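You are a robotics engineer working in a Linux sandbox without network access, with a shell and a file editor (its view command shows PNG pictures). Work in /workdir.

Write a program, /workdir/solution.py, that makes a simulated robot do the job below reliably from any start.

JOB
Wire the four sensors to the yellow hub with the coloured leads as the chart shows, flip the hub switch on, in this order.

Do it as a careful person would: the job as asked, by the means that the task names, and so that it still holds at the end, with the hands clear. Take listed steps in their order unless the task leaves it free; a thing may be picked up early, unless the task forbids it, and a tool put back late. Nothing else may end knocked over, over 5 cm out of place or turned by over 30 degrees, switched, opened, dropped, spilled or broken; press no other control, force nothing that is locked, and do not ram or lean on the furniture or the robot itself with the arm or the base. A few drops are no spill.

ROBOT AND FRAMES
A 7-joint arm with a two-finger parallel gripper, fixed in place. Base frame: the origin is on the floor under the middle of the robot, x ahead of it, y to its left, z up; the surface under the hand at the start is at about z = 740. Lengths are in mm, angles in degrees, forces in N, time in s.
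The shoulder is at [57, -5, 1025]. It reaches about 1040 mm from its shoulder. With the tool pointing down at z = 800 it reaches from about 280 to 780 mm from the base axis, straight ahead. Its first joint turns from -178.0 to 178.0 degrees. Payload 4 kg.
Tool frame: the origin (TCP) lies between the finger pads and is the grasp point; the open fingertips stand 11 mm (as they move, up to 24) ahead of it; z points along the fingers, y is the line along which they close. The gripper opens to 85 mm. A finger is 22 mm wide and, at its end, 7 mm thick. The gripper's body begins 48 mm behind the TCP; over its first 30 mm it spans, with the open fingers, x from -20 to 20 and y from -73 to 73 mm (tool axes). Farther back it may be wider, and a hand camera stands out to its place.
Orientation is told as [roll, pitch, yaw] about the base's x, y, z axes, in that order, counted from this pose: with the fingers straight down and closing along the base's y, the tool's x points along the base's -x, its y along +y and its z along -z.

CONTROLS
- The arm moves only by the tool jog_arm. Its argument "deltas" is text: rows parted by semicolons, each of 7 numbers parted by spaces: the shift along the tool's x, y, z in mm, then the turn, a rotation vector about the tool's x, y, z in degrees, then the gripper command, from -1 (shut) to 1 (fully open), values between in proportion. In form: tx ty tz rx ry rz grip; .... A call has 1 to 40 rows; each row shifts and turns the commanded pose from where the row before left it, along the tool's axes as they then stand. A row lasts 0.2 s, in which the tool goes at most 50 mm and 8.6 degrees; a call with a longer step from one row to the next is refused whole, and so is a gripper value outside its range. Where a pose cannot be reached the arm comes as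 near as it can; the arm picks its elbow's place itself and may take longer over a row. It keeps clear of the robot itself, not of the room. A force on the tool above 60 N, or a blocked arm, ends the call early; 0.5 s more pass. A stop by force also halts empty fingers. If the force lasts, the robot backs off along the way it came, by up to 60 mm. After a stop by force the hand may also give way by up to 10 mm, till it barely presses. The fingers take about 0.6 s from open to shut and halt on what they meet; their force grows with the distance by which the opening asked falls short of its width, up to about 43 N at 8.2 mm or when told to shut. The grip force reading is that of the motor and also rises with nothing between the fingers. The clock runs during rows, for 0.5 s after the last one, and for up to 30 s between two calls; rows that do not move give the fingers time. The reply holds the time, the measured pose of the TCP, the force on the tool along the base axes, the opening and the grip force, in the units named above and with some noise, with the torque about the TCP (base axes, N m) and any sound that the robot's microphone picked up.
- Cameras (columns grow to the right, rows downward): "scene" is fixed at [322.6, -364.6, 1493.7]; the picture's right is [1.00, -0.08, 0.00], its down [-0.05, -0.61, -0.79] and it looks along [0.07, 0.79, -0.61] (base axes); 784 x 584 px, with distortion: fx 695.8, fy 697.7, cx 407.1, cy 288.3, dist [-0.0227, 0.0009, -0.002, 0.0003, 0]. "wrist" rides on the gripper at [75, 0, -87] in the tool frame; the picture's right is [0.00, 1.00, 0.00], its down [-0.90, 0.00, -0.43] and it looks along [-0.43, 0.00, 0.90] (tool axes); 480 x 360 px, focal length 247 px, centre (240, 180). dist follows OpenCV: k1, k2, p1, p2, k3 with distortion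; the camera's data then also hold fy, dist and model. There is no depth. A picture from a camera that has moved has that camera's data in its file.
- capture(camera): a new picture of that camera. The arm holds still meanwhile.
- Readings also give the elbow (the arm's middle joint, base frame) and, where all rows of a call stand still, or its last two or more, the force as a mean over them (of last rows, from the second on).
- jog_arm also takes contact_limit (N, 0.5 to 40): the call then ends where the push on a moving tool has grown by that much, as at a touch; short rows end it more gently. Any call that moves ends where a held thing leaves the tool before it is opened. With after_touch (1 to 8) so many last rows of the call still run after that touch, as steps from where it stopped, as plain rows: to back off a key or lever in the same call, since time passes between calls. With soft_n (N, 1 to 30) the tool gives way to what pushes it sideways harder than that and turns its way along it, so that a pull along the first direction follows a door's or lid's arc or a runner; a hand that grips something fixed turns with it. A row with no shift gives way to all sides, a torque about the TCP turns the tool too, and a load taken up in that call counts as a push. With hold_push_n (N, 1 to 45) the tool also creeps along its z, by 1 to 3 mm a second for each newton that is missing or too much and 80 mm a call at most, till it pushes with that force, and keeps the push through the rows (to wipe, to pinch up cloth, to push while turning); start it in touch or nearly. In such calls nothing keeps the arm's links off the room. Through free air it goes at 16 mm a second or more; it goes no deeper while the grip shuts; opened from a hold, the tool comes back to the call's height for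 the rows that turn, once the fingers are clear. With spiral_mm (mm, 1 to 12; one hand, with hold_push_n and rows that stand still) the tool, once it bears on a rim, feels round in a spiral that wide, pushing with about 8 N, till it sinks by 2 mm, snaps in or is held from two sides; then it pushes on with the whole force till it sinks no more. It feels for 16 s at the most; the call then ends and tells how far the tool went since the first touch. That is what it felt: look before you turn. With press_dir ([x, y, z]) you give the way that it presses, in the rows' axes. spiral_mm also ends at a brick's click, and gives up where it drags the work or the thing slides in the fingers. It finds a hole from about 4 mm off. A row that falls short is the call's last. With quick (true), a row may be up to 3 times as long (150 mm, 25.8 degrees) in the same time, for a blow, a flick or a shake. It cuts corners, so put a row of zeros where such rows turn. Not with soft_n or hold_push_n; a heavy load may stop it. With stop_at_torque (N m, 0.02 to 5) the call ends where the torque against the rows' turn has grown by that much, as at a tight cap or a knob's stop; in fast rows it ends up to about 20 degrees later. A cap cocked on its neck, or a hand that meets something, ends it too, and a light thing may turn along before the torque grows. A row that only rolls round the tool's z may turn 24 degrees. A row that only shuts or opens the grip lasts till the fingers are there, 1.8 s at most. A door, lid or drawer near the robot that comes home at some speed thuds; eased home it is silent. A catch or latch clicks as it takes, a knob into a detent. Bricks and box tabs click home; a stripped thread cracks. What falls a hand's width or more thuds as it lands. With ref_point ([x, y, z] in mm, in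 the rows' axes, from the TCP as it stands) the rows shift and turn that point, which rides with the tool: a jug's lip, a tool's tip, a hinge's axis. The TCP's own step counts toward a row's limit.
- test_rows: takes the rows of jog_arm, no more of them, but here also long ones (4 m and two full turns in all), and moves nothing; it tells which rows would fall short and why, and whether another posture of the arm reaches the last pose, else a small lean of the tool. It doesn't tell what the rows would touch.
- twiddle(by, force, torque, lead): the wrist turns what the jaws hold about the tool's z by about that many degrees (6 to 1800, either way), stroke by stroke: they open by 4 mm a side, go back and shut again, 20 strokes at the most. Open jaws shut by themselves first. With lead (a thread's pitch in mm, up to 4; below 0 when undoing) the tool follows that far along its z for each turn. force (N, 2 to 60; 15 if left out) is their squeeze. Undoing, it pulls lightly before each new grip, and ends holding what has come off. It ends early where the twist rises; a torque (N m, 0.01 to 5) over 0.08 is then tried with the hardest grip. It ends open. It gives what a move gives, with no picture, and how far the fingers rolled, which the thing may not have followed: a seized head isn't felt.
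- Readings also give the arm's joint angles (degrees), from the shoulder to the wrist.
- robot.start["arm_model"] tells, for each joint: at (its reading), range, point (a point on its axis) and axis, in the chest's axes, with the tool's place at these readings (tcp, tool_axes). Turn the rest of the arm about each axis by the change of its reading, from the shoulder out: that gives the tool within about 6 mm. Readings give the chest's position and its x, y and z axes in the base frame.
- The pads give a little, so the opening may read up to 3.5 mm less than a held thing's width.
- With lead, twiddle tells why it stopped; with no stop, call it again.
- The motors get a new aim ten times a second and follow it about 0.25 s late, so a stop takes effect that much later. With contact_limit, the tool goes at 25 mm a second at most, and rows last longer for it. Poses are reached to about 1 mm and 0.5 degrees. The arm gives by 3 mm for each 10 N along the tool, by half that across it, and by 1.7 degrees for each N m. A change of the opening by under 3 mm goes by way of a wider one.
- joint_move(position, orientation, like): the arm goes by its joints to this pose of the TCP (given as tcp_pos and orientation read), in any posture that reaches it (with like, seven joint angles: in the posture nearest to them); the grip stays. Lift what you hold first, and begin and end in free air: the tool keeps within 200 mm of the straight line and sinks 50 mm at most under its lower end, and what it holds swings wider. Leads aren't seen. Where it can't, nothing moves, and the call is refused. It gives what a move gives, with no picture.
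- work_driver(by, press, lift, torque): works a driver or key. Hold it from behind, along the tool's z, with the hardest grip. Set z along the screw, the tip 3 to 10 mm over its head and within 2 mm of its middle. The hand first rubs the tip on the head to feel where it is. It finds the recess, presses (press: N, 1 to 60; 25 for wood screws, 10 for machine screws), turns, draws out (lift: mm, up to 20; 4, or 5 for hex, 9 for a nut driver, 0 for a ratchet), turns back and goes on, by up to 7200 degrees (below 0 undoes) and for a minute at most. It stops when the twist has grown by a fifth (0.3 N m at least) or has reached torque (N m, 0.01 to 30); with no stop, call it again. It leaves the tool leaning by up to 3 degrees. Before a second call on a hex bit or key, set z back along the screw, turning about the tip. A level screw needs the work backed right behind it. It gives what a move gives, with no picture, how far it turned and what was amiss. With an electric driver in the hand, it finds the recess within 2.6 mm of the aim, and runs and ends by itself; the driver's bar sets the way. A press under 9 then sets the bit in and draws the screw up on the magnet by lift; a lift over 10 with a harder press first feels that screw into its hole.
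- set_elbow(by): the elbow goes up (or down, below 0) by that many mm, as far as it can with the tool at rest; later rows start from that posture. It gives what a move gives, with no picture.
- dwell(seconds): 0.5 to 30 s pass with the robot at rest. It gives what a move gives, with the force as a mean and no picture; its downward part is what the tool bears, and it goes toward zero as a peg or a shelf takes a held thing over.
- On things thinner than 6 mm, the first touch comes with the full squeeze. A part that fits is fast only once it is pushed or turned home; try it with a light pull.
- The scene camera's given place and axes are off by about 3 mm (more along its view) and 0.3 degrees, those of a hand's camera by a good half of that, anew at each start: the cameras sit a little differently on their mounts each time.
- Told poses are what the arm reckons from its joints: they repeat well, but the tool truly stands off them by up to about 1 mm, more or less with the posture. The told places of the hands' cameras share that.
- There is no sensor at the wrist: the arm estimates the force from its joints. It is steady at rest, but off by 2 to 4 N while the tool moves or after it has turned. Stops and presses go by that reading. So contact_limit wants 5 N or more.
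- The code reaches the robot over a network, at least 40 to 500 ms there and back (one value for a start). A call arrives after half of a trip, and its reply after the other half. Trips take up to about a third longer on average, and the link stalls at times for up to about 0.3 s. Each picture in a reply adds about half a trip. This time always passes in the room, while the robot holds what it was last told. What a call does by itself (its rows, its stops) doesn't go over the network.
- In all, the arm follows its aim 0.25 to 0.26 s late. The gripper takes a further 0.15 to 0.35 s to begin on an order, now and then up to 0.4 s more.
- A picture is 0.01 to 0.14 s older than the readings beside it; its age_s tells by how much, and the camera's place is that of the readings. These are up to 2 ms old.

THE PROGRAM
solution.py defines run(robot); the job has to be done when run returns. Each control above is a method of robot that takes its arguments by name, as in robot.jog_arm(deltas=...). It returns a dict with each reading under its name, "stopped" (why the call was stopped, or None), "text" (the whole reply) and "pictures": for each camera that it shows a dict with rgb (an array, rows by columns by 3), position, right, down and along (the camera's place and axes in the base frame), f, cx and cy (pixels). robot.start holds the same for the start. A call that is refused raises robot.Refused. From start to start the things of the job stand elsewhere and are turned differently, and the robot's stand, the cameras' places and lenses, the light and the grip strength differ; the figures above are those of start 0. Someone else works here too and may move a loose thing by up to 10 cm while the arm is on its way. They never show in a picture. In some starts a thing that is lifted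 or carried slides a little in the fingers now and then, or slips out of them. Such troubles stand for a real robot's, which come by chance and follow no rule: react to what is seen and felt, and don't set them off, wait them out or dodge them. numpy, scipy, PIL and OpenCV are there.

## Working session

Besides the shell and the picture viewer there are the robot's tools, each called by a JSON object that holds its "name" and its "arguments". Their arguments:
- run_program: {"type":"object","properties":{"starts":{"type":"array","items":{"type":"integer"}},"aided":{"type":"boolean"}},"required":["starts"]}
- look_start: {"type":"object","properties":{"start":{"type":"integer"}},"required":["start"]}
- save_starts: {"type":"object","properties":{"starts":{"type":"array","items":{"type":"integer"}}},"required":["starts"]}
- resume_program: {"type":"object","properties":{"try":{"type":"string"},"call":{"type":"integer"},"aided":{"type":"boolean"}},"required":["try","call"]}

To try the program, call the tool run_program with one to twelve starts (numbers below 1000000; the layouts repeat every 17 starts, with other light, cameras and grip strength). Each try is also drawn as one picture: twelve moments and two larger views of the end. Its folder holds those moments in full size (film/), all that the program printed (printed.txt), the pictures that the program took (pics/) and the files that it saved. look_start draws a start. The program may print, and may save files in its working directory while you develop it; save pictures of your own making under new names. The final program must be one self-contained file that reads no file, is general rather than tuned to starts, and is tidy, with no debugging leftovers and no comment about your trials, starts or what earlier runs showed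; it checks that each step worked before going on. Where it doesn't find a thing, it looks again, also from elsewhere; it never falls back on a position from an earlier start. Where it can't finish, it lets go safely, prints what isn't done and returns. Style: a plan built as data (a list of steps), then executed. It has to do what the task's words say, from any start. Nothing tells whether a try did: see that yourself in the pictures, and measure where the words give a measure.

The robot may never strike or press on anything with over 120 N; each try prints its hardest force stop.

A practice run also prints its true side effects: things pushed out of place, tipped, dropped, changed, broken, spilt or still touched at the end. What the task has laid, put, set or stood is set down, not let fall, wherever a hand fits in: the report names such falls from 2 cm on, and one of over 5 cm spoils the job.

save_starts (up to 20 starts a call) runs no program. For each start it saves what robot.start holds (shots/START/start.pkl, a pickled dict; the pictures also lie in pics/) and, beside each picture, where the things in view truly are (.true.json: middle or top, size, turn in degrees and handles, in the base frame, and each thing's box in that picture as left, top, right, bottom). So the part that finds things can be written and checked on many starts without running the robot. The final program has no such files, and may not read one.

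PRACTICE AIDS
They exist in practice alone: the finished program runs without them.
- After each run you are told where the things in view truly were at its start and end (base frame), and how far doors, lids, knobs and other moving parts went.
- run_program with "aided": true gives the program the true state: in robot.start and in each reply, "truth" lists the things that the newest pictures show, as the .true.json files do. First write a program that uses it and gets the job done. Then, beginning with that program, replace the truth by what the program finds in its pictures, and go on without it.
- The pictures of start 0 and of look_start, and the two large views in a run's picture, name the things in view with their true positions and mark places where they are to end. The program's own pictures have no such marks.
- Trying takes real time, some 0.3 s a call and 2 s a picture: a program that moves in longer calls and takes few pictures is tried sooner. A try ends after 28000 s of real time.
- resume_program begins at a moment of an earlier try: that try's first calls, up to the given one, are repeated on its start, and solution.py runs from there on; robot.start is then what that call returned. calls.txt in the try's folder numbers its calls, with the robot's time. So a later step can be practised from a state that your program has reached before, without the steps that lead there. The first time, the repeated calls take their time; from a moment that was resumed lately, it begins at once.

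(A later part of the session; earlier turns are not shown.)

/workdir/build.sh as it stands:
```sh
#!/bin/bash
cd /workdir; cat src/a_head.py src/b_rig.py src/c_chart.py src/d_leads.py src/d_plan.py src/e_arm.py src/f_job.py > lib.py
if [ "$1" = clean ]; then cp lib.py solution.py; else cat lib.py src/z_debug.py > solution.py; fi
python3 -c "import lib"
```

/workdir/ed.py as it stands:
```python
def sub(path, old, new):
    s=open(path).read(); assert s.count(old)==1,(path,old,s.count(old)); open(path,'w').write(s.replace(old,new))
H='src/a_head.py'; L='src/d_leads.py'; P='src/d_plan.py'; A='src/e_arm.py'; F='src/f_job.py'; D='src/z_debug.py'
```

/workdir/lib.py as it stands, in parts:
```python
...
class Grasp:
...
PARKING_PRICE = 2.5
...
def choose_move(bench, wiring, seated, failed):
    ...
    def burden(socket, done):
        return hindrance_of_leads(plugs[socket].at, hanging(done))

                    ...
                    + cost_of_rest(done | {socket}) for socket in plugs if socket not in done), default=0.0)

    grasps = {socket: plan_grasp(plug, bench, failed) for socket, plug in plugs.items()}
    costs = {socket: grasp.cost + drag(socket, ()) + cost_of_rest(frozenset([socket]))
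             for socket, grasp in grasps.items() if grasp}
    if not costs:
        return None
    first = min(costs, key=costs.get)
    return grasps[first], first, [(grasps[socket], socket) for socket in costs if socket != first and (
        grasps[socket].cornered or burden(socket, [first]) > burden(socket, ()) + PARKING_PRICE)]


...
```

```bash
cd /workdir; cat src/b_rig.py src/c_chart.py src/d_leads.py
```

```text
# ---------------------------------------------------------------- seeing the rig

def yellow_and_red(rgb):
    r, g, b = cv2.split(cv2.GaussianBlur(rgb.astype(np.float32), (0, 0), 0.8))
    warmth = (r - b) / (r + 12.0)
    hue = (g - b) / np.maximum(r - b, 1.0)
    return ramp(warmth, 0.35, 0.55) * ramp(hue, 0.5, 0.65), ramp(warmth, 0.25, 0.45) * ramp(hue, 0.22, 0.12)


def find_rig(view):
    """The rig's rough frame, from the hub's yellow lid and the red knob and sensor windows."""
    yellow, red = yellow_and_red(view.rgb)
    red_marks = np.array([(0, 0, KNOB_TOP - 6)] + [(-6, y, 76) for y in SENSORS.values()], float)
    lid = grid((-20, 0, 22), (-116, -100, -60, -40, 40, 60, 80, 100, 116), [HUB_TOP])
    around = np.vstack([grid((-20, 0, 20), (-175, 175), [HUB_TOP]),
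                        grid([42], np.linspace(-110, 110, 8), [HUB_TOP]),
                        grid([FACE_X - 12], np.linspace(-110, 110, 8), [0])])
    front = grid([FACE_X], np.linspace(-115, 115, 8), [14])
    hub = np.vstack([lid, front])
    soft_red = cv2.GaussianBlur(cv2.dilate(red, np.ones((3, 3))), (0, 0), 2.0)
    soft_yellow = cv2.GaussianBlur(yellow, (0, 0), 1.5)

    def frame_of(guess):
        return Pose(vec(guess[0], guess[1], TABLE_Z), heading(guess[2]))

    def score(guess):
        frame = frame_of(guess)
        return (view.sample(soft_yellow, frame.outward(hub)).mean()
                - view.sample(soft_yellow, frame.outward(around)).mean()
                + view.sample(soft_red, frame.outward(red_marks)).mean())

    _, _, stats, middles = cv2.connectedComponentsWithStats((red > 0.4).astype(np.uint8))
    guesses = []
    for blob in 1 + np.argsort(-stats[1:, cv2.CC_STAT_AREA])[:25]:
        for mark in red_marks:
            place = view.at_height(middles[blob], TABLE_Z + mark[2])
            if np.hypot(*place[:2]) < 1100:
                outward = np.degrees(np.arctan2(place[1], place[0]))
                guesses += [vec(*(place - heading(yaw) @ mark)[:2], yaw) for yaw in outward + np.arange(-84, 85, 3)]
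    if not guesses:
        return None
    best, quality = polish(score, max(guesses, key=score), (4, 4, 2))
    return frame_of(best) if quality > 1.15 else None


def find_ring(view, place, reach):
    """The pixel of the socket ring within `reach` of `place` on the rig's face, or None."""
    if np.dot(place - view.camera.at, X) < 0.3 * np.linalg.norm(place - view.camera.at):
        return None
    step, half = 0.4, 30
    offsets = step * np.arange(-half - int(reach / step), half + int(reach / step) + 1)
    patch = place + offsets[None, :, None] * Y + offsets[:, None, None] * Z
    radius = step * np.hypot(*np.mgrid[-half:half + 1, -half:half + 1])
    ring = cv2.GaussianBlur(((radius > HOLE_RADIUS) & (radius < RING_RADIUS)).astype(np.float32), (0, 0), 2.0)
    match = cv2.matchTemplate(view.sample(view.rgb[..., 2].astype(np.float32), patch), ring, cv2.TM_CCOEFF_NORMED)
    row, column = np.unravel_index(match.argmax(), match.shape)
    if match.max() < 0.75 or not (0 < row < len(match) - 1 and 0 < column < len(match) - 1):
        return None
    up, left = (offsets[half + i] + step * 0.5 * (a - c) / min(a - 2 * b + c, -1e-6) for i, (a, b, c) in
                ((row, match[row - 1:row + 2, column]), (column, match[row, column - 1:column + 2])))
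    return view.project(place + left * Y + up * Z)


def calibrate(pictures, rough, height_doubt):
    """Fits the rig's frame and the hand camera's mount to the socket rings in several pictures."""
    def unpack(values):
        return (rough @ Pose(values[:3], heading(values[3])),
                Pose(values[4:7], Rotation.from_rotvec(values[7:], degrees=True).as_matrix()))

    def misses(values, sightings):
        return np.concatenate([View(picture, *unpack(values)).project(place) - pixel
                               for picture, place, pixel in sightings])

    spread = vec(30, 30, height_doubt, 5, 2, 2, 3, 0.2, 0.2, 0.2)
    values = np.zeros(10)
    for reach in (17, 8, 3):
        sightings = [(picture, place, find_ring(View(picture, *unpack(values)), place, reach))
                     for picture in pictures for place in map(socket_place, SOCKETS)]
        sightings = [sighting for sighting in sightings if sighting[2] is not None]
        if len(sightings) < 2 * len(pictures):
            raise Trouble("too few sockets are seen")
        values = least_squares(lambda v: np.concatenate([misses(v, sightings) / 0.5, v / spread]),
                               values, loss="soft_l1").x
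    if np.median(np.abs(misses(values, sightings))) > 0.8:
        raise Trouble("the sockets seen do not fit the rig")
    return unpack(values)


def lamp_is_lit(view):
    red, green, blue = view.sample(view.rgb, grid((-2, 2), (-2, 2), [0]) + LAMP).mean(0)
    lid = view.sample(view.rgb, grid((-2, 2), (-16, 16), [0]) + LAMP).mean(0)
    return green > max(0.98 * red, 0.98 * blue, 0.8 * lid[1])


# ---------------------------------------------------------------- reading the chart

# The share of the paper's red, green and blue that each ink takes away.
INKS = {"yellow": (-0.1, 0.08, 0.7), "blue": (0.7, 0.5, 0.0), "black": (0.7, 0.7, 0.7), "orange": (-0.1, 0.4, 0.7)}
# Where the diagram draws each socket, in widths of its yellow hub, to the left of that hub's middle.
TERMINALS = {"LOW": 0.948, "MID": 0.733, "HIGH": -0.733, "TOP": -0.948,
             **{name: y / 250.0 for name, y in PORTS.items()}}
CHART_PLANE = Pose(vec(200, 0, 133), heading(0, -35))


def ink_below(sheet, middle, along, name, size):
    """How like each ink the wire is that leaves the diagram's socket `name` downward; None if there is no wire."""
    down = vec(-along[1], along[0])
    strip = (middle - TERMINALS[name] * size * along + np.linspace(-0.06, 0.06, 19)[None, :, None] * size * along
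             + np.linspace(0.13, 0.3, 27)[:, None, None] * size * down)
    strip = cv2.remap(sheet, strip.astype(np.float32), None, cv2.INTER_LINEAR)
    paper = strip[strip.min(2) >= np.percentile(strip.min(2), 80)].mean(0)
    taken = 1.0 - strip / np.maximum(paper, 1.0)
    edge = np.flatnonzero(taken[:, [0, -1]].max((1, 2)) < 0.22)
    if len(edge) == 0 or not 0 < edge[0] < 20:
        return None
    wire = ndimage.uniform_filter1d(taken[edge[0] + 2:edge[0] + 6].mean(0), 3, axis=0)
    wire = wire[np.linalg.norm(wire, axis=1).argmax()]
    if np.linalg.norm(wire) < 0.15:
        return None
    return {colour: np.dot(wire, ink) / np.linalg.norm(wire) / np.linalg.norm(ink) for colour, ink in INKS.items()}


def sockets_by_colour(inks, names):
    """Of these sockets, the one for each colour in turn; None unless they clearly have one wire of each colour."""
    wired = [name for name in names if inks[name]]
    if len(wired) != len(COLOURS):
        return None
    fits = {order: [inks[name][colour] for name, colour in zip(order, COLOURS)] for order in permutations(wired)}
    *_, second, best = sorted(fits, key=lambda order: sum(fits[order]))
    return best if min(fits[best]) > 0.85 and sum(fits[best]) > sum(fits[second]) + 0.012 else None


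def read_wiring(view):
    """The chart's wiring as {colour: (sensor, hub port)}, or None if it is not all legible."""
    points = np.arange(350, -350, -1)[None, :, None] * Y + np.arange(220, -80, -1)[:, None, None] * Z
    sheet = view.sample(view.rgb.astype(np.float32), CHART_PLANE.outward(points))
    red, green, blue = cv2.split(cv2.GaussianBlur(sheet, (0, 0), 0.8))
    yellow = (np.minimum(red, green) - blue) / (red + 12.0)
    block = ndimage.binary_fill_holes(yellow > np.percentile(yellow, (50, 98.5)).mean()).astype(np.uint8)
    block = cv2.morphologyEx(cv2.morphologyEx(block, cv2.MORPH_CLOSE, np.ones((1, 15))),
                             cv2.MORPH_OPEN, np.ones((25, 25)))
    outlines = cv2.findContours(block, cv2.RETR_EXTERNAL, cv2.CHAIN_APPROX_SIMPLE)[0]
    for outline in sorted(outlines, key=cv2.contourArea, reverse=True):
        box = cv2.boxPoints(cv2.minAreaRect(outline)).astype(float)
        side = max(box[1] - box[0], box[2] - box[1], key=np.linalg.norm)
        size = np.linalg.norm(side)
        inks = {name: ink_below(sheet, box.mean(0), side * np.sign(side[0]) / size, name, size) for name in TERMINALS}
        sensors, ports = (sockets_by_colour(inks, names) for names in (SENSORS, PORTS))
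        if sensors and ports:
            return dict(zip(COLOURS, zip(sensors, ports)))
    return None


# ---------------------------------------------------------------- the hand's shape

def fingertip(opening):
    """How far the fingertips stand ahead of the TCP; they swing forward as they close."""
    return np.sqrt(57.5 ** 2 - (opening / 2 - 5.7) ** 2) - 33.3


def hand_boxes(opening):
    """Boxes in the tool's frame round the fingers and their links."""
    tip, pad = fingertip(opening), opening / 2
    parts = [(11, pad, pad + 8, 0, 38), (9, pad, pad + 13, 8, 22), (9, pad, pad + 17, 22, 38),
             (14, pad, pad + 32, 38, 58), (20, pad, pad + 15, 38, 58), (20, 0.6 * pad, pad + 15, 50, 90),
             (14, pad, max(pad + 32, 62), 58, 100)]
    return [((-half, min(side * inner, side * outer), tip - top), (half, max(side * inner, side * outer), tip - foot))
            for half, inner, outer, foot, top in parts for side in (-1, 1)]


PALM_BOX = ((-38, -44, -150), (38, 44, -62))
CAMERA_BOX = ((30, -25, -125), (100, 25, -70))
WRIST_BOX = ((-47, -47, -350), (85, 47, -130))


def gap_to_boxes(points, boxes):
    """Each point's distance from the nearest box."""
    low, high = np.array(boxes, float).transpose(1, 0, 2)
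    outside = np.maximum(np.maximum(low - points[:, None], points[:, None] - high), 0.0)
    return np.linalg.norm(outside, axis=2).min(1)


# ---------------------------------------------------------------- seeing the leads

@dataclass
class Plug:
    colour: str
    at: np.ndarray
    yaw: float
    pitch: float = 0.0
    quality: float = 1.0

    @property
    def pose(self):
        return Pose(self.at, heading(self.yaw, self.pitch))

    @property
    def reversed(self):
        """Whether it points so far from the rig that the hand has to take it back to front."""
        return abs(self.yaw) > 115


def over_plug(places):
    """Points across a plug's top, at these places along it."""
    return np.array([(x, PLUG_RADIUS * np.sin(a), PLUG_RADIUS * np.cos(a)) for x in places for a in (-0.6, 0, 0.6)])


def plug_pattern():
    """Points on and round a plug, weighted by whether its colour belongs there."""
    body = np.linspace(-12, 4, 7)
    groups = [(grid(body, (-6.2, -5, 5, 6.2), [0]), 0.35),
              (over_plug((-12, -8, -4, 0)), 0.1), (over_plug((2.5, 4.8)), 0.2),
              (grid((-24, -21, -18), (-2.8, 0, 2.8), [0]), 0.2), (grid((-38, -34, -30), [0], [0]), 0.15),
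              (grid(body, (-10.5, -8.5, 8.5, 10.5), [0]), -0.45), (over_plug((7.2, 10)), -0.25),
              (grid((-34, -30, -26, -22), (-6.5, 6.5), [0]), -0.3)]
    points = np.vstack([group for group, _ in groups])
    return points, np.concatenate([np.full(len(group), weight / len(group)) for group, weight in groups])


PLUG_POINTS, PLUG_WEIGHTS = plug_pattern()


class LeadView:
    """A hand camera's view, with how much each pixel looks like each lead."""

    def __init__(self, view, hand, opening):
        self.view = view
        hidden = np.zeros(view.rgb.shape[:2], np.uint8)
        shapes = [hand.outward(corners(box)) for box in hand_boxes(opening) + [((-38, -44, -75), (38, 44, -55))]]
        for shape in shapes + [corners(box) for box in RIG_BOXES + [((60, -600, 0), (300, 600, 0))]]:
            cv2.fillConvexPoly(hidden, cv2.convexHull(self._outline(shape)), 1)
        self.clear = 1.0 - cv2.dilate(hidden, np.ones((5, 5))).astype(np.float32)

        rgb = cv2.GaussianBlur(view.rgb.astype(np.float32), (0, 0), 0.7)
        bench = grid(np.arange(-260, -30, 8), np.arange(-290, 330, 8), [0])
        bench = view.sample(rgb, bench)[view.sample(self.clear, bench) > 0.99]
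        table = np.median(bench if len(bench) > 20 else rgb.reshape(-1, 3), axis=0)
        r, g, b = cv2.split(rgb / table)

        # Overexposure washes the colours out, and makes orange yellower.
        glare = ramp(table.max(), 180, 252)
        warmth = (3.0 + 2.0 * glare) * (r - b) / (r + g + b + 0.3)
        hue = (g - b) / np.maximum(r - b, 0.01) - (0.15 + 0.22 * glare) * ramp(rgb[..., 0], 232, 254)
        wide, middling, narrow = (np.ones((2 * int(half * view.focal[0] / view.camera.at[2] + spare) + 1,) * 2)
                                  for half, spare in ((13, 0), (3.5, 2), (2.0, 0.5)))
        warm, cool = (cv2.morphologyEx(np.maximum(sign * warmth, 0), cv2.MORPH_TOPHAT, wide) for sign in (1, -1))
        self.likeness = {"yellow": ramp(warm, 0.12, 0.7) * ramp(hue, 0.5, 0.6),
                         "orange": ramp(warm, 0.15, 0.8) * ramp(hue, 0.6, 0.5), "blue": ramp(cool, 0.2, 1.0)}

        # Unlike a shadow, a black cable is narrow, and a black plug is cooler in tint than the table.
        coloured = ramp(sum(self.likeness.values()), 0.25, 0.55)
        light = np.maximum(np.maximum(r, g), b)
        thin, thick = (1.0 - light / np.maximum(cv2.morphologyEx(np.minimum(cv2.medianBlur(light, 3), 1.1),
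                                                                 cv2.MORPH_CLOSE, kernel), 0.05)
                       for kernel in (middling, wide))
        tint = ramp(-cv2.GaussianBlur(warmth, (0, 0), 1.0), 0.0, 0.12)
        dark = np.maximum(ramp(thin, 0.15, 0.5) * ramp(light, 0.8, 0.6), ramp(thick + 0.25 * tint, 0.45, 0.75))
        self.likeness["black"] = cv2.morphologyEx(dark * (1.0 - cv2.dilate(coloured, narrow)), cv2.MORPH_CLOSE, narrow)
        self.in_sight = {colour: self.clear * np.clip(1.0 - coloured + 3.0 * self.likeness[colour], 0.0, 1.0)
                         for colour in COLOURS}

    def _outline(self, shape):
        """The pixels of a convex shape's corners, cut off just in front of the camera."""
        depth = self.view.camera.inward(shape)[:, 2] - 10.0
        cuts = [a + (b - a) * da / (da - db) for a, da in zip(shape, depth) if da > 0
                for b, db in zip(shape, depth) if db < 0]
        points = np.array(list(shape[depth >= 0]) + cuts)
        return np.round(self.view.project(points)).astype(np.int32) if len(points) else np.full((1, 2), -9, np.int32)

    def sample(self, colour, points):
        """The likeness to a lead at these points, and whether they are in clear sight."""
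        return self.view.sample(self.likeness[colour], points), self.view.sample(self.in_sight[colour], points)


def plug_score(views, colour, pose):
    points = pose.outward(PLUG_POINTS)
    likeness, clear = np.array([view.sample(colour, points) for view in views]).transpose(1, 0, 2)
    return PLUG_WEIGHTS @ (((likeness * clear).sum(0) + 0.003) / (clear.sum(0) + 0.01))


def resting_height(pitch):
    """The height of a tipped plug's middle, with its low end on the table."""
    return -(PLUG_SKIN @ heading(0, pitch)[2]).min()


def fit_plug(views, colour, at, yaw):
    """Fits a plug lying flat; with several views it may also be tipped by its cable, or rest on something."""
    def fit(make, start, steps):
        best, quality = polish(lambda v: plug_score(views, colour, make(*v).pose), start, steps)
        return replace(make(*best), quality=quality)

    def lying(x, y, turn, pitch=0.0, lift=0.0):
        return Plug(colour, vec(x, y, resting_height(pitch) + abs(lift)), wrap(turn), pitch)

    plug = fit(lying, vec(at[0], at[1], yaw), (2, 2, 6))
    if len(views) > 1 and plug.quality > 0.25:
        flat = (*plug.at[:2], plug.yaw)
        others = [(fit(lying, vec(*flat, pitch), (1, 1, 3, 4)), 0.03) for pitch in (-12, 8)]
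        others.append((fit(lying, vec(*flat, 0, 4), (1, 1, 3, 8, 3)), 0.06))
        plug = max([(plug, 0.0)] + others, key=lambda pair: pair[0].quality - pair[1])[0]
    return plug


def still_there(lead_view, plug):
    """Whether a new view shows the plug on the line where it was found."""
    shift, quality = polish(lambda v: plug_score([lead_view], plug.colour, plug.pose @ BASE.shifted(vec(*v, 0))),
                            np.zeros(2), (2, 2))
    return quality > 0.35 and abs(shift[1]) < 2.5


def collar_shift(view, pose):
    """How far ahead of `pose` a plug lies, going by where its bright collar begins; 0 if that is not seen."""
    places = np.arange(-30.0, 40.0, 0.5)
    grey = np.log(view.rgb.min(2).astype(np.float32) + 10.0)
    profile = view.sample(grey, pose.outward(over_plug(places))).reshape(len(places), -1).mean(1)
    steps = {places[i] - COLLAR_AT: profile[i + 1:i + 6].mean() - profile[i - 20:i - 1].max()
             for i in range(20, len(places) - 6)}
    shift = max(steps, key=lambda each: steps[each] - 0.008 * abs(each))
    return shift if steps[shift] > 0.3 else 0.0


def find_plugs(views, colour):
    """The loose plugs of one colour, best first."""
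    spots = []
    for lead_view in views:
        scale = lead_view.view.focal[0] / lead_view.view.camera.at[2]
        bulk = cv2.GaussianBlur(lead_view.likeness[colour] * lead_view.clear, (0, 0), 4.0 * scale)
        rows, columns = np.nonzero((bulk > 0.42) & (bulk == cv2.dilate(bulk, np.ones((int(12 * scale),) * 2))))
        spots += zip(bulk[rows, columns], lead_view.view.at_height(np.column_stack([columns, rows]), PLUG_RADIUS))
    tried, plugs = [], []
    for _, spot in sorted(spots, key=lambda item: -item[0]):
        if len(tried) < 14 and all(np.linalg.norm(spot - other) > 8 for other in tried):
            tried.append(spot)
            guesses = [(spot + ahead * heading(yaw)[:, 0], yaw) for yaw in range(0, 360, 12) for ahead in (0, 6, 12)]
            plugs.append(fit_plug(views, colour, *max(
                guesses, key=lambda guess: plug_score(views, colour, Pose(guess[0], heading(guess[1]))))))
    kept = []
    for plug in sorted(plugs, key=lambda item: -item.quality):
        body = plug.pose.outward(-6 * X)
        if plug.quality > 0.4 and all(np.linalg.norm(body - other.pose.outward(-6 * X)) > 12 for other in kept):
            kept.append(plug)
    return kept


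def trace_lead(views, colour):
    """Points on a lead: each of its pixels, at the height where the other views show the lead too."""
    heights = np.arange(CABLE_RADIUS, 60.0, 1.5)
    clouds = [np.zeros((0, 3))]
    for this in views:
        pixels = np.argwhere(this.likeness[colour] * this.clear > 0.48)[:, ::-1]
        pixels = pixels[::len(pixels) // 2500 + 1]
        if len(pixels) < 20:
            continue
        points = np.stack([this.view.at_height(pixels, z) for z in heights], axis=1)
        agreement = np.mean([likeness * clear + 0.4 * (1.0 - clear) for likeness, clear in
                             (other.sample(colour, points) for other in views if other is not this)], axis=0)
        pooled = agreement[cKDTree(pixels).query(pixels, 20)[1]].mean(1)
        best = (ndimage.gaussian_filter1d(pooled, 1.0, axis=1) - 0.002 * heights).argmax(1)
        each = np.arange(len(pixels))
        clouds.append(points[each, best][agreement[each, best] > 0.38])
    return np.vstack(clouds)


class Bench:
    """What a few views show of the loose plugs and of the leads."""

    def __init__(self, views, seated):
        self.views = views
        self.seated = {socket: Plug(colour, seated_pose(socket).at, 0.0) for socket, colour in seated.items()}
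        self.leads = {colour: trace_lead(views, colour) for colour in COLOURS}
        pixel = np.mean([each.view.camera.at[2] / each.view.focal[0] for each in views])
        self.cable_per_point = pixel ** 2 / (len(views) * 2 * CABLE_RADIUS)
        self.plugs = []
        for colour in COLOURS:
            loose = 2 - list(seated.values()).count(colour)
            if loose:
                self.plugs += [plug for plug in find_plugs(views, colour) if not self._is_seated(plug)][:loose]

    def _is_seated(self, plug):
        """Whether a seated plug of its colour stands before this one in all views that show it."""
        body = plug.pose.outward(-6 * X)
        views = [each.view for each in self.views if each.sample(plug.colour, body[None])[1][0] > 0.5]
        return any(all(np.linalg.norm(view.at_height(view.project(body), SOCKET_Z) - other.at + 8 * X) < 16
                       for view in views) for other in self.seated.values() if other.colour == plug.colour)

    def has_cable(self, plug):
        distances = np.linalg.norm(self.leads[plug.colour] - plug.at, axis=1)
        return ((distances > 40) & (distances < 90)).sum() * self.cable_per_point > 3.0

    def cables_near(self, plug):
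        """The points of cables round a plug, and, in the plug's frame, those of its own cable's start."""
        foreign = []
        for colour, points in self.leads.items():
            local = plug.pose.inward(points)
            ahead, aside, up = local.T
            itself = (np.abs(aside) < 10.5) & (np.abs(ahead) < PLUG_HALF + 6) & (up < 11)
            tail = (ahead < 0) & (np.abs(aside) < 10.5 + 0.3 * np.maximum(-ahead - PLUG_HALF, 0)) & (up < 11)
            if colour == plug.colour:
                itself |= tail
                own = local[tail]
            elif colour != "black":
                itself &= ahead > 5
            foreign.append(points[~itself & (np.hypot(ahead + 30, aside) < 95)])
        return np.vstack(foreign), own

    def solids(self, plug):
        """Points on the rig, on all plugs but this one and on the stiff starts of the seated plugs' cables."""
        others = [other for other in (*self.plugs, *self.seated.values()) if np.linalg.norm(other.at - plug.at) > 5]
        return np.vstack([RIG_SKIN] + [other.pose.outward(PLUG_SKIN) for other in others]
                         + [other.pose.outward(grid((-32, -38), (-2, 2), [0])) for other in self.seated.values()])


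def seated_pose(socket):
    return BASE.shifted(vec(SEATED_X, SOCKETS[socket], SOCKET_Z))


def shows_seated(lead_view, socket, colour):
    """Whether the view shows the tail of a plug of this colour standing out of the socket."""
    tail = seated_pose(socket).outward(grid(np.arange(-26, -7, 2), [0], [0]))
    return lead_view.sample(colour, tail)[0].mean() > 0.45


RIG_SKIN = np.vstack([grid(*(np.linspace(a, b, int((b - a) / 6) + 2) for a, b in zip(*box))) for box in RIG_BOXES])
RIG_SKIN = RIG_SKIN[(RIG_SKIN[:, 0] < FACE_X + 1) | (RIG_SKIN[:, 2] > 75) | (np.abs(RIG_SKIN[:, 0] - 18) < 0.5)]
PLUG_SKIN = np.array([(x, radius * np.sin(a), radius * np.cos(a)) for a in np.arange(8) * np.pi / 4 for x, radius in
                      ((-26, 3.5), (-20, 4.5), (-14, 7), (-8, 7), (-2, 7), (4, 7), (10, 7), (16, 7), (21, 2), (26, 2))])
```

```bash
cd /workdir; cp solution_v7_clean.py solution.py; python3 - <<'E'
from ed import *
sub(P, '''    return grasps[first], first, [(grasps[socket], socket) for socket in costs if socket != first and (
        grasps[socket].cornered or burden(socket, [first]) > burden(socket, ()) + PARKING_PRICE)]
''', '''    badly_placed = [socket for socket in costs if burden(socket, [first]) > burden(socket, ()) + PARKING_PRICE
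                    or grasps[socket].cornered and wiring[socket] in seated.values()]
    return grasps[first], first, [(grasps[socket], socket) for socket in badly_placed if socket != first]
''')
E
./build.sh; awk 'length>120' lib.py; python3 -c "
for s in range(4000,4040): print(s, s%17, end='; ')"
```

```text
4000 5; 4001 6; 4002 7; 4003 8; 4004 9; 4005 10; 4006 11; 4007 12; 4008 13; 4009 14; 4010 15; 4011 16; 4012 0; 4013 1; 4014 2; 4015 3; 4016 4; 4017 5; 4018 6; 4019 7; 4020 8; 4021 9; 4022 10; 4023 11; 4024 12; 4025 13; 4026 14; 4027 15; 4028 16; 4029 0; 4030 1; 4031 2; 4032 3; 4033 4; 4034 5; 4035 6; 4036 7; 4037 8; 4038 9; 4039 10; 
```

{"name": "run_program", "arguments": {"starts": [4013,4030,4006,4023,4011,4028,4009,4002,4012,4003,4016,4026], "aided": true}}

```text
start 4013: the program ran to its end; ended at 575 s after 340 calls; force stops 0; side effects: none; picture: runs/042_start4013/film.png
truly, at the start (base frame, mm): yellow lead middle [131.0, 556.0, 743.0]; yellow plug middle [238.0, 632.0, 747.0], turned -66.0 degrees; yellow plug middle [260.0, 582.0, 747.0], turned -66.0 degrees; black lead middle [302.0, 220.0, 743.0]; black plug middle [353.0, 324.0, 747.0], turned -45.0 degrees; black plug middle [424.0, 302.0, 747.0], turned -50.0 degrees; orange lead middle [493.0, 93.0, 743.0]; orange plug middle [510.0, 222.0, 747.0], turned -19.0 degrees; orange plug middle [561.0, 205.0, 747.0], turned -19.0 degrees; blue lead middle [266.0, 351.0, 743.0]; blue plug middle [328.0, 460.0, 747.0], turned -38.0 degrees; blue plug middle [372.0, 434.0, 747.0], turned -44.0 degrees; hub switch middle [454.0, 454.0, 831.0], turned to 0.0 degrees (shut 0.0, open 90.0)
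truly, at the end (base frame, mm): yellow lead middle [251.0, 428.0, 762.0]; yellow plug middle [257.0, 590.0, 785.0], turned -45.0 degrees; yellow plug middle [409.0, 438.0, 785.0], turned -45.0 degrees; black lead middle [374.0, 314.0, 762.0]; black plug middle [381.0, 466.0, 785.0], turned -45.0 degrees; black plug middle [550.0, 296.0, 785.0], turned -46.0 degrees; orange lead middle [451.0, 219.0, 762.0]; orange plug middle [494.0, 353.0, 785.0], turned -45.0 degrees; orange plug middle [589.0, 257.0, 785.0], turned -45.0 degrees; blue lead middle [320.0, 372.0, 763.0]; blue plug middle [296.0, 551.0, 785.0], turned -45.0 degrees; blue plug middle [466.0, 381.0, 785.0], turned -45.0 degrees; hub switch middle [454.0, 454.0, 831.0], turned to 89.9 degrees (shut 0.0, open 90.0); wiring chart middle [578.0, 622.0, 873.0], turned -48.0 degrees
truly, parts that move: hub switch turns from 0 (shut) to 90 (open) degrees: 0 at the start, 0 to 89.9 on the way, 89.9 at the end
The chart shows yellow: LOW to 3, blue: MID to 5, black: HIGH to 2, orange: TOP to 6
Done: the sensors are wired as the chart shows and the hub is switched on.

start 4030: the program ran to its end; ended at 656 s after 357 calls; force stops 0; side effects: none; picture: runs/042_start4030/film.png
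truly, at the start (base frame, mm): yellow lead middle [131.0, 556.0, 743.0]; yellow plug middle [238.0, 632.0, 747.0], turned -66.0 degrees; yellow plug middle [260.0, 582.0, 747.0], turned -66.0 degrees; black lead middle [302.0, 220.0, 743.0]; black plug middle [353.0, 324.0, 747.0], turned -45.0 degrees; black plug middle [424.0, 302.0, 747.0], turned -50.0 degrees; orange lead middle [493.0, 93.0, 743.0]; orange plug middle [510.0, 222.0, 747.0], turned -19.0 degrees; orange plug middle [561.0, 205.0, 747.0], turned -19.0 degrees; blue lead middle [266.0, 351.0, 743.0]; blue plug middle [328.0, 460.0, 747.0], turned -38.0 degrees; blue plug middle [372.0, 434.0, 747.0], turned -44.0 degrees; hub switch middle [454.0, 454.0, 831.0], turned to 0.0 degrees (shut 0.0, open 90.0)
truly, at the end (base frame, mm): yellow lead middle [250.0, 429.0, 762.0]; yellow plug middle [257.0, 589.0, 786.0], turned -45.0 degrees; yellow plug middle [409.0, 438.0, 785.0], turned -45.0 degrees; black lead middle [384.0, 300.0, 761.0]; black plug middle [381.0, 466.0, 785.0], turned -44.0 degrees; black plug middle [551.0, 296.0, 785.0], turned -45.0 degrees; orange lead middle [451.0, 219.0, 762.0]; orange plug middle [494.0, 353.0, 785.0], turned -45.0 degrees; orange plug middle [590.0, 257.0, 785.0], turned -45.0 degrees; blue lead middle [300.0, 383.0, 761.0]; blue plug middle [296.0, 550.0, 785.0], turned -45.0 degrees; blue plug middle [466.0, 381.0, 785.0], turned -45.0 degrees; hub switch middle [454.0, 454.0, 831.0], turned to 89.8 degrees (shut 0.0, open 90.0); wiring chart middle [578.0, 622.0, 873.0], turned -48.0 degrees
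truly, parts that move: hub switch turns from 0 (shut) to 90 (open) degrees: 0 at the start, 0 to 89.8 on the way, 89.8 at the end
The chart shows yellow: LOW to 3, blue: MID to 5, black: HIGH to 2, orange: TOP to 6
Done: the sensors are wired as the chart shows and the hub is switched on.

start 4006: the program ran to its end; ended at 554 s after 312 calls; force stops 0; side effects: none; picture: runs/042_start4006/film.png
truly, at the start (base frame, mm): yellow lead middle [243.0, 539.0, 743.0]; yellow plug middle [332.0, 636.0, 747.0], turned -54.0 degrees; yellow plug middle [363.0, 592.0, 747.0], turned -54.0 degrees; black lead middle [432.0, 269.0, 743.0]; black plug middle [491.0, 386.0, 747.0], turned -39.0 degrees; black plug middle [533.0, 352.0, 747.0], turned -39.0 degrees; orange lead middle [622.0, 207.0, 743.0]; orange plug middle [643.0, 336.0, 747.0], turned -21.0 degrees; orange plug middle [694.0, 317.0, 747.0], turned -21.0 degrees; blue lead middle [350.0, 374.0, 743.0]; blue plug middle [409.0, 491.0, 747.0], turned -39.0 degrees; blue plug middle [451.0, 457.0, 747.0], turned -39.0 degrees; hub switch middle [525.0, 525.0, 831.0], turned to 0.0 degrees (shut 0.0, open 90.0)
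truly, at the end (base frame, mm): yellow lead middle [318.0, 502.0, 761.0]; yellow plug middle [328.0, 660.0, 785.0], turned -45.0 degrees; yellow plug middle [480.0, 508.0, 785.0], turned -45.0 degrees; black lead middle [453.0, 372.0, 762.0]; black plug middle [452.0, 536.0, 785.0], turned -45.0 degrees; black plug middle [621.0, 367.0, 785.0], turned -45.0 degrees; orange lead middle [523.0, 289.0, 762.0]; orange plug middle [565.0, 423.0, 785.0], turned -45.0 degrees; orange plug middle [660.0, 328.0, 785.0], turned -45.0 degrees; blue lead middle [371.0, 454.0, 760.0]; blue plug middle [367.0, 621.0, 785.0], turned -45.0 degrees; blue plug middle [536.0, 452.0, 785.0], turned -45.0 degrees; hub switch middle [525.0, 525.0, 831.0], turned to 89.8 degrees (shut 0.0, open 90.0); wiring chart middle [673.0, 656.0, 873.0], turned -45.0 degrees
truly, parts that move: hub switch turns from 0 (shut) to 90 (open) degrees: 0 at the start, 0 to 89.8 on the way, 89.8 at the end
The chart shows yellow: LOW to 3, blue: MID to 5, black: HIGH to 2, orange: TOP to 6
Done: the sensors are wired as the chart shows and the hub is switched on.

start 4023: the program ran to its end; ended at 494 s after 308 calls; force stops 0; side effects: none; picture: runs/042_start4023/film.png
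truly, at the start (base frame, mm): yellow lead middle [243.0, 539.0, 743.0]; yellow plug middle [332.0, 636.0, 747.0], turned -54.0 degrees; yellow plug middle [363.0, 592.0, 747.0], turned -54.0 degrees; black lead middle [432.0, 269.0, 743.0]; black plug middle [491.0, 386.0, 747.0], turned -39.0 degrees; black plug middle [533.0, 352.0, 747.0], turned -39.0 degrees; orange lead middle [622.0, 207.0, 743.0]; orange plug middle [643.0, 336.0, 747.0], turned -21.0 degrees; orange plug middle [694.0, 317.0, 747.0], turned -21.0 degrees; blue lead middle [350.0, 374.0, 743.0]; blue plug middle [409.0, 491.0, 747.0], turned -39.0 degrees; blue plug middle [451.0, 457.0, 747.0], turned -39.0 degrees; hub switch middle [525.0, 525.0, 831.0], turned to 0.0 degrees (shut 0.0, open 90.0)
truly, at the end (base frame, mm): yellow lead middle [319.0, 501.0, 761.0]; yellow plug middle [328.0, 660.0, 785.0], turned -45.0 degrees; yellow plug middle [480.0, 508.0, 785.0], turned -45.0 degrees; black lead middle [458.0, 366.0, 762.0]; black plug middle [452.0, 536.0, 785.0], turned -42.0 degrees; black plug middle [621.0, 367.0, 785.0], turned -45.0 degrees; orange lead middle [523.0, 288.0, 760.0]; orange plug middle [564.0, 423.0, 784.0], turned -45.0 degrees; orange plug middle [660.0, 328.0, 785.0], turned -45.0 degrees; blue lead middle [371.0, 454.0, 761.0]; blue plug middle [367.0, 621.0, 785.0], turned -45.0 degrees; blue plug middle [536.0, 452.0, 785.0], turned -45.0 degrees; hub switch middle [525.0, 525.0, 831.0], turned to 90.0 degrees (shut 0.0, open 90.0); wiring chart middle [673.0, 656.0, 873.0], turned -45.0 degrees
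truly, parts that move: hub switch turns from 0 (shut) to 90 (open) degrees: 0 at the start, 0 to 90 on the way, 90 at the end
The chart shows yellow: LOW to 3, blue: MID to 5, black: HIGH to 2, orange: TOP to 6
Done: the sensors are wired as the chart shows and the hub is switched on.

start 4011: the program ran to its end; ended at 529 s after 308 calls; force stops 0; side effects: none; picture: runs/042_start4011/film.png
truly, at the start (base frame, mm): yellow lead middle [196.0, 366.0, 744.0]; yellow plug middle [227.0, 493.0, 747.0], turned -25.0 degrees; yellow plug middle [276.0, 470.0, 747.0], turned -26.0 degrees; black lead middle [356.0, 322.0, 743.0]; black plug middle [469.0, 387.0, 747.0], turned -72.0 degrees; black plug middle [486.0, 336.0, 747.0], turned -72.0 degrees; orange lead middle [504.0, 180.0, 743.0]; orange plug middle [565.0, 296.0, 747.0], turned -40.0 degrees; orange plug middle [607.0, 261.0, 747.0], turned -40.0 degrees; blue lead middle [251.0, 391.0, 743.0]; blue plug middle [351.0, 476.0, 747.0], turned -62.0 degrees; blue plug middle [376.0, 428.0, 747.0], turned -62.0 degrees; hub switch middle [489.0, 489.0, 831.0], turned to 0.0 degrees (shut 0.0, open 90.0)
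truly, at the end (base frame, mm): yellow lead middle [285.0, 465.0, 762.0]; yellow plug middle [292.0, 625.0, 785.0], turned -45.0 degrees; yellow plug middle [445.0, 473.0, 785.0], turned -45.0 degrees; black lead middle [408.0, 353.0, 761.0]; black plug middle [416.0, 501.0, 785.0], turned -45.0 degrees; black plug middle [586.0, 332.0, 785.0], turned -45.0 degrees; orange lead middle [483.0, 259.0, 761.0]; orange plug middle [529.0, 388.0, 785.0], turned -45.0 degrees; orange plug middle [625.0, 292.0, 785.0], turned -45.0 degrees; blue lead middle [355.0, 408.0, 764.0]; blue plug middle [331.0, 586.0, 785.0], turned -45.0 degrees; blue plug middle [501.0, 416.0, 785.0], turned -45.0 degrees; hub switch middle [489.0, 489.0, 831.0], turned to 90.0 degrees (shut 0.0, open 90.0); wiring chart middle [659.0, 617.0, 873.0], turned -47.0 degrees
truly, parts that move: hub switch turns from 0 (shut) to 90 (open) degrees: 0 at the start, 0 to 90 on the way, 90 at the end
The chart shows yellow: LOW to 3, blue: MID to 5, black: HIGH to 2, orange: TOP to 6
Done: the sensors are wired as the chart shows and the hub is switched on.

start 4028: the program ran to its end; ended at 585 s after 342 calls; force stops 0; side effects: none; picture: runs/042_start4028/film.png
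truly, at the start (base frame, mm): yellow lead middle [196.0, 366.0, 744.0]; yellow plug middle [227.0, 493.0, 747.0], turned -25.0 degrees; yellow plug middle [276.0, 470.0, 747.0], turned -26.0 degrees; black lead middle [356.0, 322.0, 743.0]; black plug middle [469.0, 387.0, 747.0], turned -72.0 degrees; black plug middle [486.0, 336.0, 747.0], turned -72.0 degrees; orange lead middle [504.0, 180.0, 743.0]; orange plug middle [565.0, 296.0, 747.0], turned -40.0 degrees; orange plug middle [607.0, 261.0, 747.0], turned -40.0 degrees; blue lead middle [251.0, 391.0, 743.0]; blue plug middle [351.0, 476.0, 747.0], turned -62.0 degrees; blue plug middle [376.0, 428.0, 747.0], turned -62.0 degrees; hub switch middle [489.0, 489.0, 831.0], turned to 0.0 degrees (shut 0.0, open 90.0)
truly, at the end (base frame, mm): yellow lead middle [286.0, 463.0, 762.0]; yellow plug middle [292.0, 625.0, 785.0], turned -45.0 degrees; yellow plug middle [445.0, 473.0, 785.0], turned -45.0 degrees; black lead middle [408.0, 352.0, 761.0]; black plug middle [417.0, 501.0, 785.0], turned -44.0 degrees; black plug middle [586.0, 332.0, 785.0], turned -46.0 degrees; orange lead middle [483.0, 259.0, 761.0]; orange plug middle [529.0, 388.0, 785.0], turned -45.0 degrees; orange plug middle [625.0, 292.0, 785.0], turned -45.0 degrees; blue lead middle [354.0, 408.0, 763.0]; blue plug middle [331.0, 586.0, 785.0], turned -45.0 degrees; blue plug middle [501.0, 416.0, 785.0], turned -45.0 degrees; hub switch middle [489.0, 489.0, 831.0], turned to 90.0 degrees (shut 0.0, open 90.0); wiring chart middle [659.0, 617.0, 873.0], turned -47.0 degrees
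truly, parts that move: hub switch turns from 0 (shut) to 90 (open) degrees: 0 at the start, 0 to 90 on the way, 90 at the end
The chart shows yellow: LOW to 3, blue: MID to 5, black: HIGH to 2, orange: TOP to 6
Done: the sensors are wired as the chart shows and the hub is switched on.

start 4009: the program ran to its end; ended at 619 s after 357 calls; force stops 0; side effects: none; picture: runs/042_start4009/film.png
truly, at the start (base frame, mm): yellow lead middle [158.0, 466.0, 743.0]; yellow plug middle [261.0, 546.0, 747.0], turned -64.0 degrees; yellow plug middle [285.0, 497.0, 747.0], turned -64.0 degrees; black lead middle [313.0, 282.0, 743.0]; black plug middle [408.0, 372.0, 747.0], turned -58.0 degrees; black plug middle [436.0, 326.0, 747.0], turned -58.0 degrees; orange lead middle [397.0, 151.0, 743.0]; orange plug middle [450.0, 271.0, 747.0], turned -36.0 degrees; orange plug middle [494.0, 239.0, 747.0], turned -36.0 degrees; blue lead middle [356.0, 344.0, 748.0]; blue plug middle [371.0, 473.0, 747.0], turned -17.0 degrees; blue plug middle [422.0, 457.0, 747.0], turned -17.0 degrees; hub switch middle [489.0, 489.0, 831.0], turned to 0.0 degrees (shut 0.0, open 90.0)
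truly, at the end (base frame, mm): yellow lead middle [284.0, 465.0, 761.0]; yellow plug middle [293.0, 625.0, 785.0], turned -45.0 degrees; yellow plug middle [444.0, 473.0, 785.0], turned -45.0 degrees; black lead middle [419.0, 336.0, 762.0]; black plug middle [416.0, 501.0, 785.0], turned -45.0 degrees; black plug middle [586.0, 331.0, 785.0], turned -45.0 degrees; orange lead middle [488.0, 253.0, 761.0]; orange plug middle [529.0, 388.0, 785.0], turned -45.0 degrees; orange plug middle [625.0, 292.0, 785.0], turned -45.0 degrees; blue lead middle [334.0, 420.0, 764.0]; blue plug middle [332.0, 586.0, 785.0], turned -45.0 degrees; blue plug middle [501.0, 416.0, 785.0], turned -45.0 degrees; hub switch middle [489.0, 489.0, 831.0], turned to 89.9 degrees (shut 0.0, open 90.0); wiring chart middle [656.0, 618.0, 873.0], turned -48.0 degrees
truly, parts that move: hub switch turns from 0 (shut) to 90 (open) degrees: 0 at the start, 0 to 89.9 on the way, 89.9 at the end
The chart shows yellow: LOW to 3, blue: MID to 5, black: HIGH to 2, orange: TOP to 6
Done: the sensors are wired as the chart shows and the hub is switched on.

start 4002: the program ran to its end; ended at 662 s after 348 calls; force stops 0; side effects: none; picture: runs/042_start4002/film.png
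truly, at the start (base frame, mm): yellow lead middle [232.0, 426.0, 743.0]; yellow plug middle [292.0, 543.0, 747.0], turned -39.0 degrees; yellow plug middle [334.0, 509.0, 747.0], turned -39.0 degrees; black lead middle [392.0, 243.0, 744.0]; black plug middle [476.0, 336.0, 747.0], turned -50.0 degrees; black plug middle [514.0, 300.0, 747.0], turned -54.0 degrees; orange lead middle [370.0, 104.0, 743.0]; orange plug middle [473.0, 181.0, 747.0], turned -61.0 degrees; orange plug middle [498.0, 137.0, 747.0], turned -67.0 degrees; blue lead middle [273.0, 233.0, 743.0]; blue plug middle [316.0, 356.0, 747.0], turned -31.0 degrees; blue plug middle [362.0, 328.0, 747.0], turned -32.0 degrees; hub switch middle [489.0, 419.0, 831.0], turned to 0.0 degrees (shut 0.0, open 90.0)
truly, at the end (base frame, mm): yellow lead middle [285.0, 394.0, 763.0]; yellow plug middle [293.0, 554.0, 785.0], turned -45.0 degrees; yellow plug middle [444.0, 402.0, 785.0], turned -45.0 degrees; black lead middle [418.0, 266.0, 762.0]; black plug middle [416.0, 430.0, 785.0], turned -45.0 degrees; black plug middle [586.0, 261.0, 785.0], turned -45.0 degrees; orange lead middle [489.0, 181.0, 762.0]; orange plug middle [529.0, 317.0, 785.0], turned -45.0 degrees; orange plug middle [625.0, 222.0, 785.0], turned -45.0 degrees; blue lead middle [335.0, 348.0, 761.0]; blue plug middle [331.0, 515.0, 785.0], turned -45.0 degrees; blue plug middle [501.0, 346.0, 785.0], turned -45.0 degrees; hub switch middle [489.0, 419.0, 831.0], turned to 90.0 degrees (shut 0.0, open 90.0); wiring chart middle [604.0, 607.0, 873.0], turned -46.0 degrees
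truly, parts that move: hub switch turns from 0 (shut) to 90 (open) degrees: 0 at the start, 0 to 90 on the way, 90 at the end
The chart shows yellow: LOW to 3, blue: MID to 5, black: HIGH to 2, orange: TOP to 6
Done: the sensors are wired as the chart shows and the hub is switched on.

start 4012: the program ran to its end; ended at 579 s after 332 calls; force stops 0; side effects: none; picture: runs/042_start4012/film.png
truly, at the start (base frame, mm): yellow lead middle [115.0, 454.0, 743.0]; yellow plug middle [204.0, 549.0, 747.0], turned -55.0 degrees; yellow plug middle [236.0, 505.0, 747.0], turned -55.0 degrees; black lead middle [332.0, 182.0, 743.0]; black plug middle [364.0, 308.0, 747.0], turned -25.0 degrees; black plug middle [413.0, 285.0, 747.0], turned -25.0 degrees; orange lead middle [436.0, 142.0, 743.0]; orange plug middle [494.0, 260.0, 747.0], turned -39.0 degrees; orange plug middle [536.0, 226.0, 747.0], turned -39.0 degrees; blue lead middle [287.0, 331.0, 743.0]; blue plug middle [344.0, 448.0, 747.0], turned -38.0 degrees; blue plug middle [386.0, 415.0, 747.0], turned -38.0 degrees; hub switch middle [454.0, 454.0, 831.0], turned to 0.0 degrees (shut 0.0, open 90.0)
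truly, at the end (base frame, mm): yellow lead middle [250.0, 428.0, 762.0]; yellow plug middle [257.0, 589.0, 785.0], turned -45.0 degrees; yellow plug middle [409.0, 438.0, 785.0], turned -45.0 degrees; black lead middle [386.0, 297.0, 764.0]; black plug middle [381.0, 466.0, 785.0], turned -44.0 degrees; black plug middle [551.0, 296.0, 785.0], turned -45.0 degrees; orange lead middle [451.0, 220.0, 761.0]; orange plug middle [494.0, 353.0, 785.0], turned -45.0 degrees; orange plug middle [590.0, 257.0, 785.0], turned -45.0 degrees; blue lead middle [299.0, 385.0, 761.0]; blue plug middle [296.0, 551.0, 785.0], turned -45.0 degrees; blue plug middle [466.0, 381.0, 785.0], turned -45.0 degrees; hub switch middle [454.0, 454.0, 831.0], turned to 90.0 degrees (shut 0.0, open 90.0); wiring chart middle [654.0, 542.0, 873.0], turned -47.0 degrees
truly, parts that move: hub switch turns from 0 (shut) to 90 (open) degrees: 0 at the start, 0 to 90 on the way, 90 at the end
The chart shows yellow: LOW to 3, blue: MID to 5, black: HIGH to 2, orange: TOP to 6
Done: the sensors are wired as the chart shows and the hub is switched on.

start 4003: the program ran to its end; ended at 479 s after 298 calls; force stops 0; side effects: none; picture: runs/042_start4003/film.png
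truly, at the start (base frame, mm): yellow lead middle [167.0, 503.0, 743.0]; yellow plug middle [267.0, 588.0, 747.0], turned -62.0 degrees; yellow plug middle [293.0, 540.0, 747.0], turned -62.0 degrees; black lead middle [354.0, 211.0, 743.0]; black plug middle [421.0, 323.0, 747.0], turned -43.0 degrees; black plug middle [460.0, 287.0, 747.0], turned -43.0 degrees; orange lead middle [475.0, 117.0, 743.0]; orange plug middle [493.0, 246.0, 747.0], turned -20.0 degrees; orange plug middle [544.0, 228.0, 747.0], turned -20.0 degrees; blue lead middle [210.0, 380.0, 743.0]; blue plug middle [324.0, 444.0, 747.0], turned -72.0 degrees; blue plug middle [340.0, 393.0, 747.0], turned -72.0 degrees; hub switch middle [489.0, 419.0, 831.0], turned to 0.0 degrees (shut 0.0, open 90.0)
truly, at the end (base frame, mm): yellow lead middle [286.0, 393.0, 762.0]; yellow plug middle [293.0, 554.0, 785.0], turned -45.0 degrees; yellow plug middle [445.0, 402.0, 785.0], turned -45.0 degrees; black lead middle [418.0, 266.0, 762.0]; black plug middle [416.0, 430.0, 785.0], turned -45.0 degrees; black plug middle [586.0, 261.0, 785.0], turned -45.0 degrees; orange lead middle [493.0, 177.0, 761.0]; orange plug middle [529.0, 317.0, 785.0], turned -45.0 degrees; orange plug middle [625.0, 222.0, 785.0], turned -45.0 degrees; blue lead middle [336.0, 348.0, 762.0]; blue plug middle [331.0, 515.0, 785.0], turned -45.0 degrees; blue plug middle [501.0, 346.0, 785.0], turned -45.0 degrees; hub switch middle [489.0, 419.0, 831.0], turned to 89.7 degrees (shut 0.0, open 90.0); wiring chart middle [626.0, 583.0, 873.0], turned -44.0 degrees
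truly, parts that move: hub switch turns from 0 (shut) to 90 (open) degrees: 0 at the start, 0 to 89.7 on the way, 89.7 at the end
The chart shows yellow: LOW to 3, blue: MID to 5, black: HIGH to 2, orange: TOP to 6
Done: the sensors are wired as the chart shows and the hub is switched on.

start 4016: the program ran to its end; ended at 522 s after 316 calls; force stops 0; side effects: none; picture: runs/042_start4016/film.png
truly, at the start (base frame, mm): yellow lead middle [192.0, 512.0, 743.0]; yellow plug middle [234.0, 629.0, 747.0], turned -40.0 degrees; yellow plug middle [295.0, 605.0, 747.0], turned -35.0 degrees; black lead middle [365.0, 224.0, 743.0]; black plug middle [393.0, 352.0, 747.0], turned -24.0 degrees; black plug middle [441.0, 329.0, 747.0], turned -30.0 degrees; orange lead middle [394.0, 253.0, 745.0]; orange plug middle [513.0, 307.0, 747.0], turned -79.0 degrees; orange plug middle [525.0, 254.0, 747.0], turned -76.0 degrees; blue lead middle [206.0, 483.0, 745.0]; blue plug middle [329.0, 530.0, 747.0], turned -79.0 degrees; blue plug middle [336.0, 477.0, 747.0], turned -78.0 degrees; hub switch middle [489.0, 489.0, 831.0], turned to 0.0 degrees (shut 0.0, open 90.0)
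truly, at the end (base frame, mm): yellow lead middle [285.0, 464.0, 762.0]; yellow plug middle [292.0, 625.0, 786.0], turned -45.0 degrees; yellow plug middle [444.0, 473.0, 785.0], turned -45.0 degrees; black lead middle [418.0, 337.0, 761.0]; black plug middle [416.0, 501.0, 785.0], turned -45.0 degrees; black plug middle [586.0, 331.0, 785.0], turned -45.0 degrees; orange lead middle [485.0, 257.0, 759.0]; orange plug middle [529.0, 388.0, 784.0], turned -45.0 degrees; orange plug middle [625.0, 293.0, 785.0], turned -45.0 degrees; blue lead middle [336.0, 418.0, 761.0]; blue plug middle [332.0, 586.0, 785.0], turned -45.0 degrees; blue plug middle [501.0, 416.0, 785.0], turned -45.0 degrees; hub switch middle [489.0, 489.0, 831.0], turned to 89.9 degrees (shut 0.0, open 90.0); wiring chart middle [638.0, 625.0, 873.0], turned -48.0 degrees
truly, parts that move: hub switch turns from 0 (shut) to 90 (open) degrees: 0 at the start, 0 to 89.9 on the way, 89.9 at the end
The chart shows yellow: LOW to 3, blue: MID to 5, black: HIGH to 2, orange: TOP to 6
Done: the sensors are wired as the chart shows and the hub is switched on.

start 4026: the program ran to its end; ended at 630 s after 308 calls; force stops 0; side effects: none; picture: runs/042_start4026/film.png
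truly, at the start (base frame, mm): yellow lead middle [158.0, 466.0, 743.0]; yellow plug middle [261.0, 546.0, 747.0], turned -64.0 degrees; yellow plug middle [285.0, 497.0, 747.0], turned -64.0 degrees; black lead middle [313.0, 282.0, 743.0]; black plug middle [408.0, 372.0, 747.0], turned -58.0 degrees; black plug middle [436.0, 326.0, 747.0], turned -58.0 degrees; orange lead middle [397.0, 151.0, 743.0]; orange plug middle [450.0, 271.0, 747.0], turned -36.0 degrees; orange plug middle [494.0, 239.0, 747.0], turned -36.0 degrees; blue lead middle [356.0, 344.0, 748.0]; blue plug middle [371.0, 473.0, 747.0], turned -17.0 degrees; blue plug middle [422.0, 457.0, 747.0], turned -17.0 degrees; hub switch middle [489.0, 489.0, 831.0], turned to 0.0 degrees (shut 0.0, open 90.0)
truly, at the end (base frame, mm): yellow lead middle [284.0, 465.0, 762.0]; yellow plug middle [292.0, 625.0, 785.0], turned -45.0 degrees; yellow plug middle [444.0, 473.0, 785.0], turned -45.0 degrees; black lead middle [420.0, 334.0, 761.0]; black plug middle [416.0, 501.0, 785.0], turned -44.0 degrees; black plug middle [586.0, 331.0, 785.0], turned -45.0 degrees; orange lead middle [491.0, 250.0, 761.0]; orange plug middle [529.0, 388.0, 785.0], turned -45.0 degrees; orange plug middle [625.0, 293.0, 785.0], turned -45.0 degrees; blue lead middle [336.0, 419.0, 765.0]; blue plug middle [331.0, 586.0, 785.0], turned -45.0 degrees; blue plug middle [501.0, 416.0, 785.0], turned -45.0 degrees; hub switch middle [489.0, 489.0, 831.0], turned to 90.0 degrees (shut 0.0, open 90.0); wiring chart middle [656.0, 618.0, 873.0], turned -48.0 degrees
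truly, parts that move: hub switch turns from 0 (shut) to 90 (open) degrees: 0 at the start, 0 to 90 on the way, 90 at the end
The chart shows yellow: LOW to 3, blue: MID to 5, black: HIGH to 2, orange: TOP to 6
Done: the sensors are wired as the chart shows and the hub is switched on.
```

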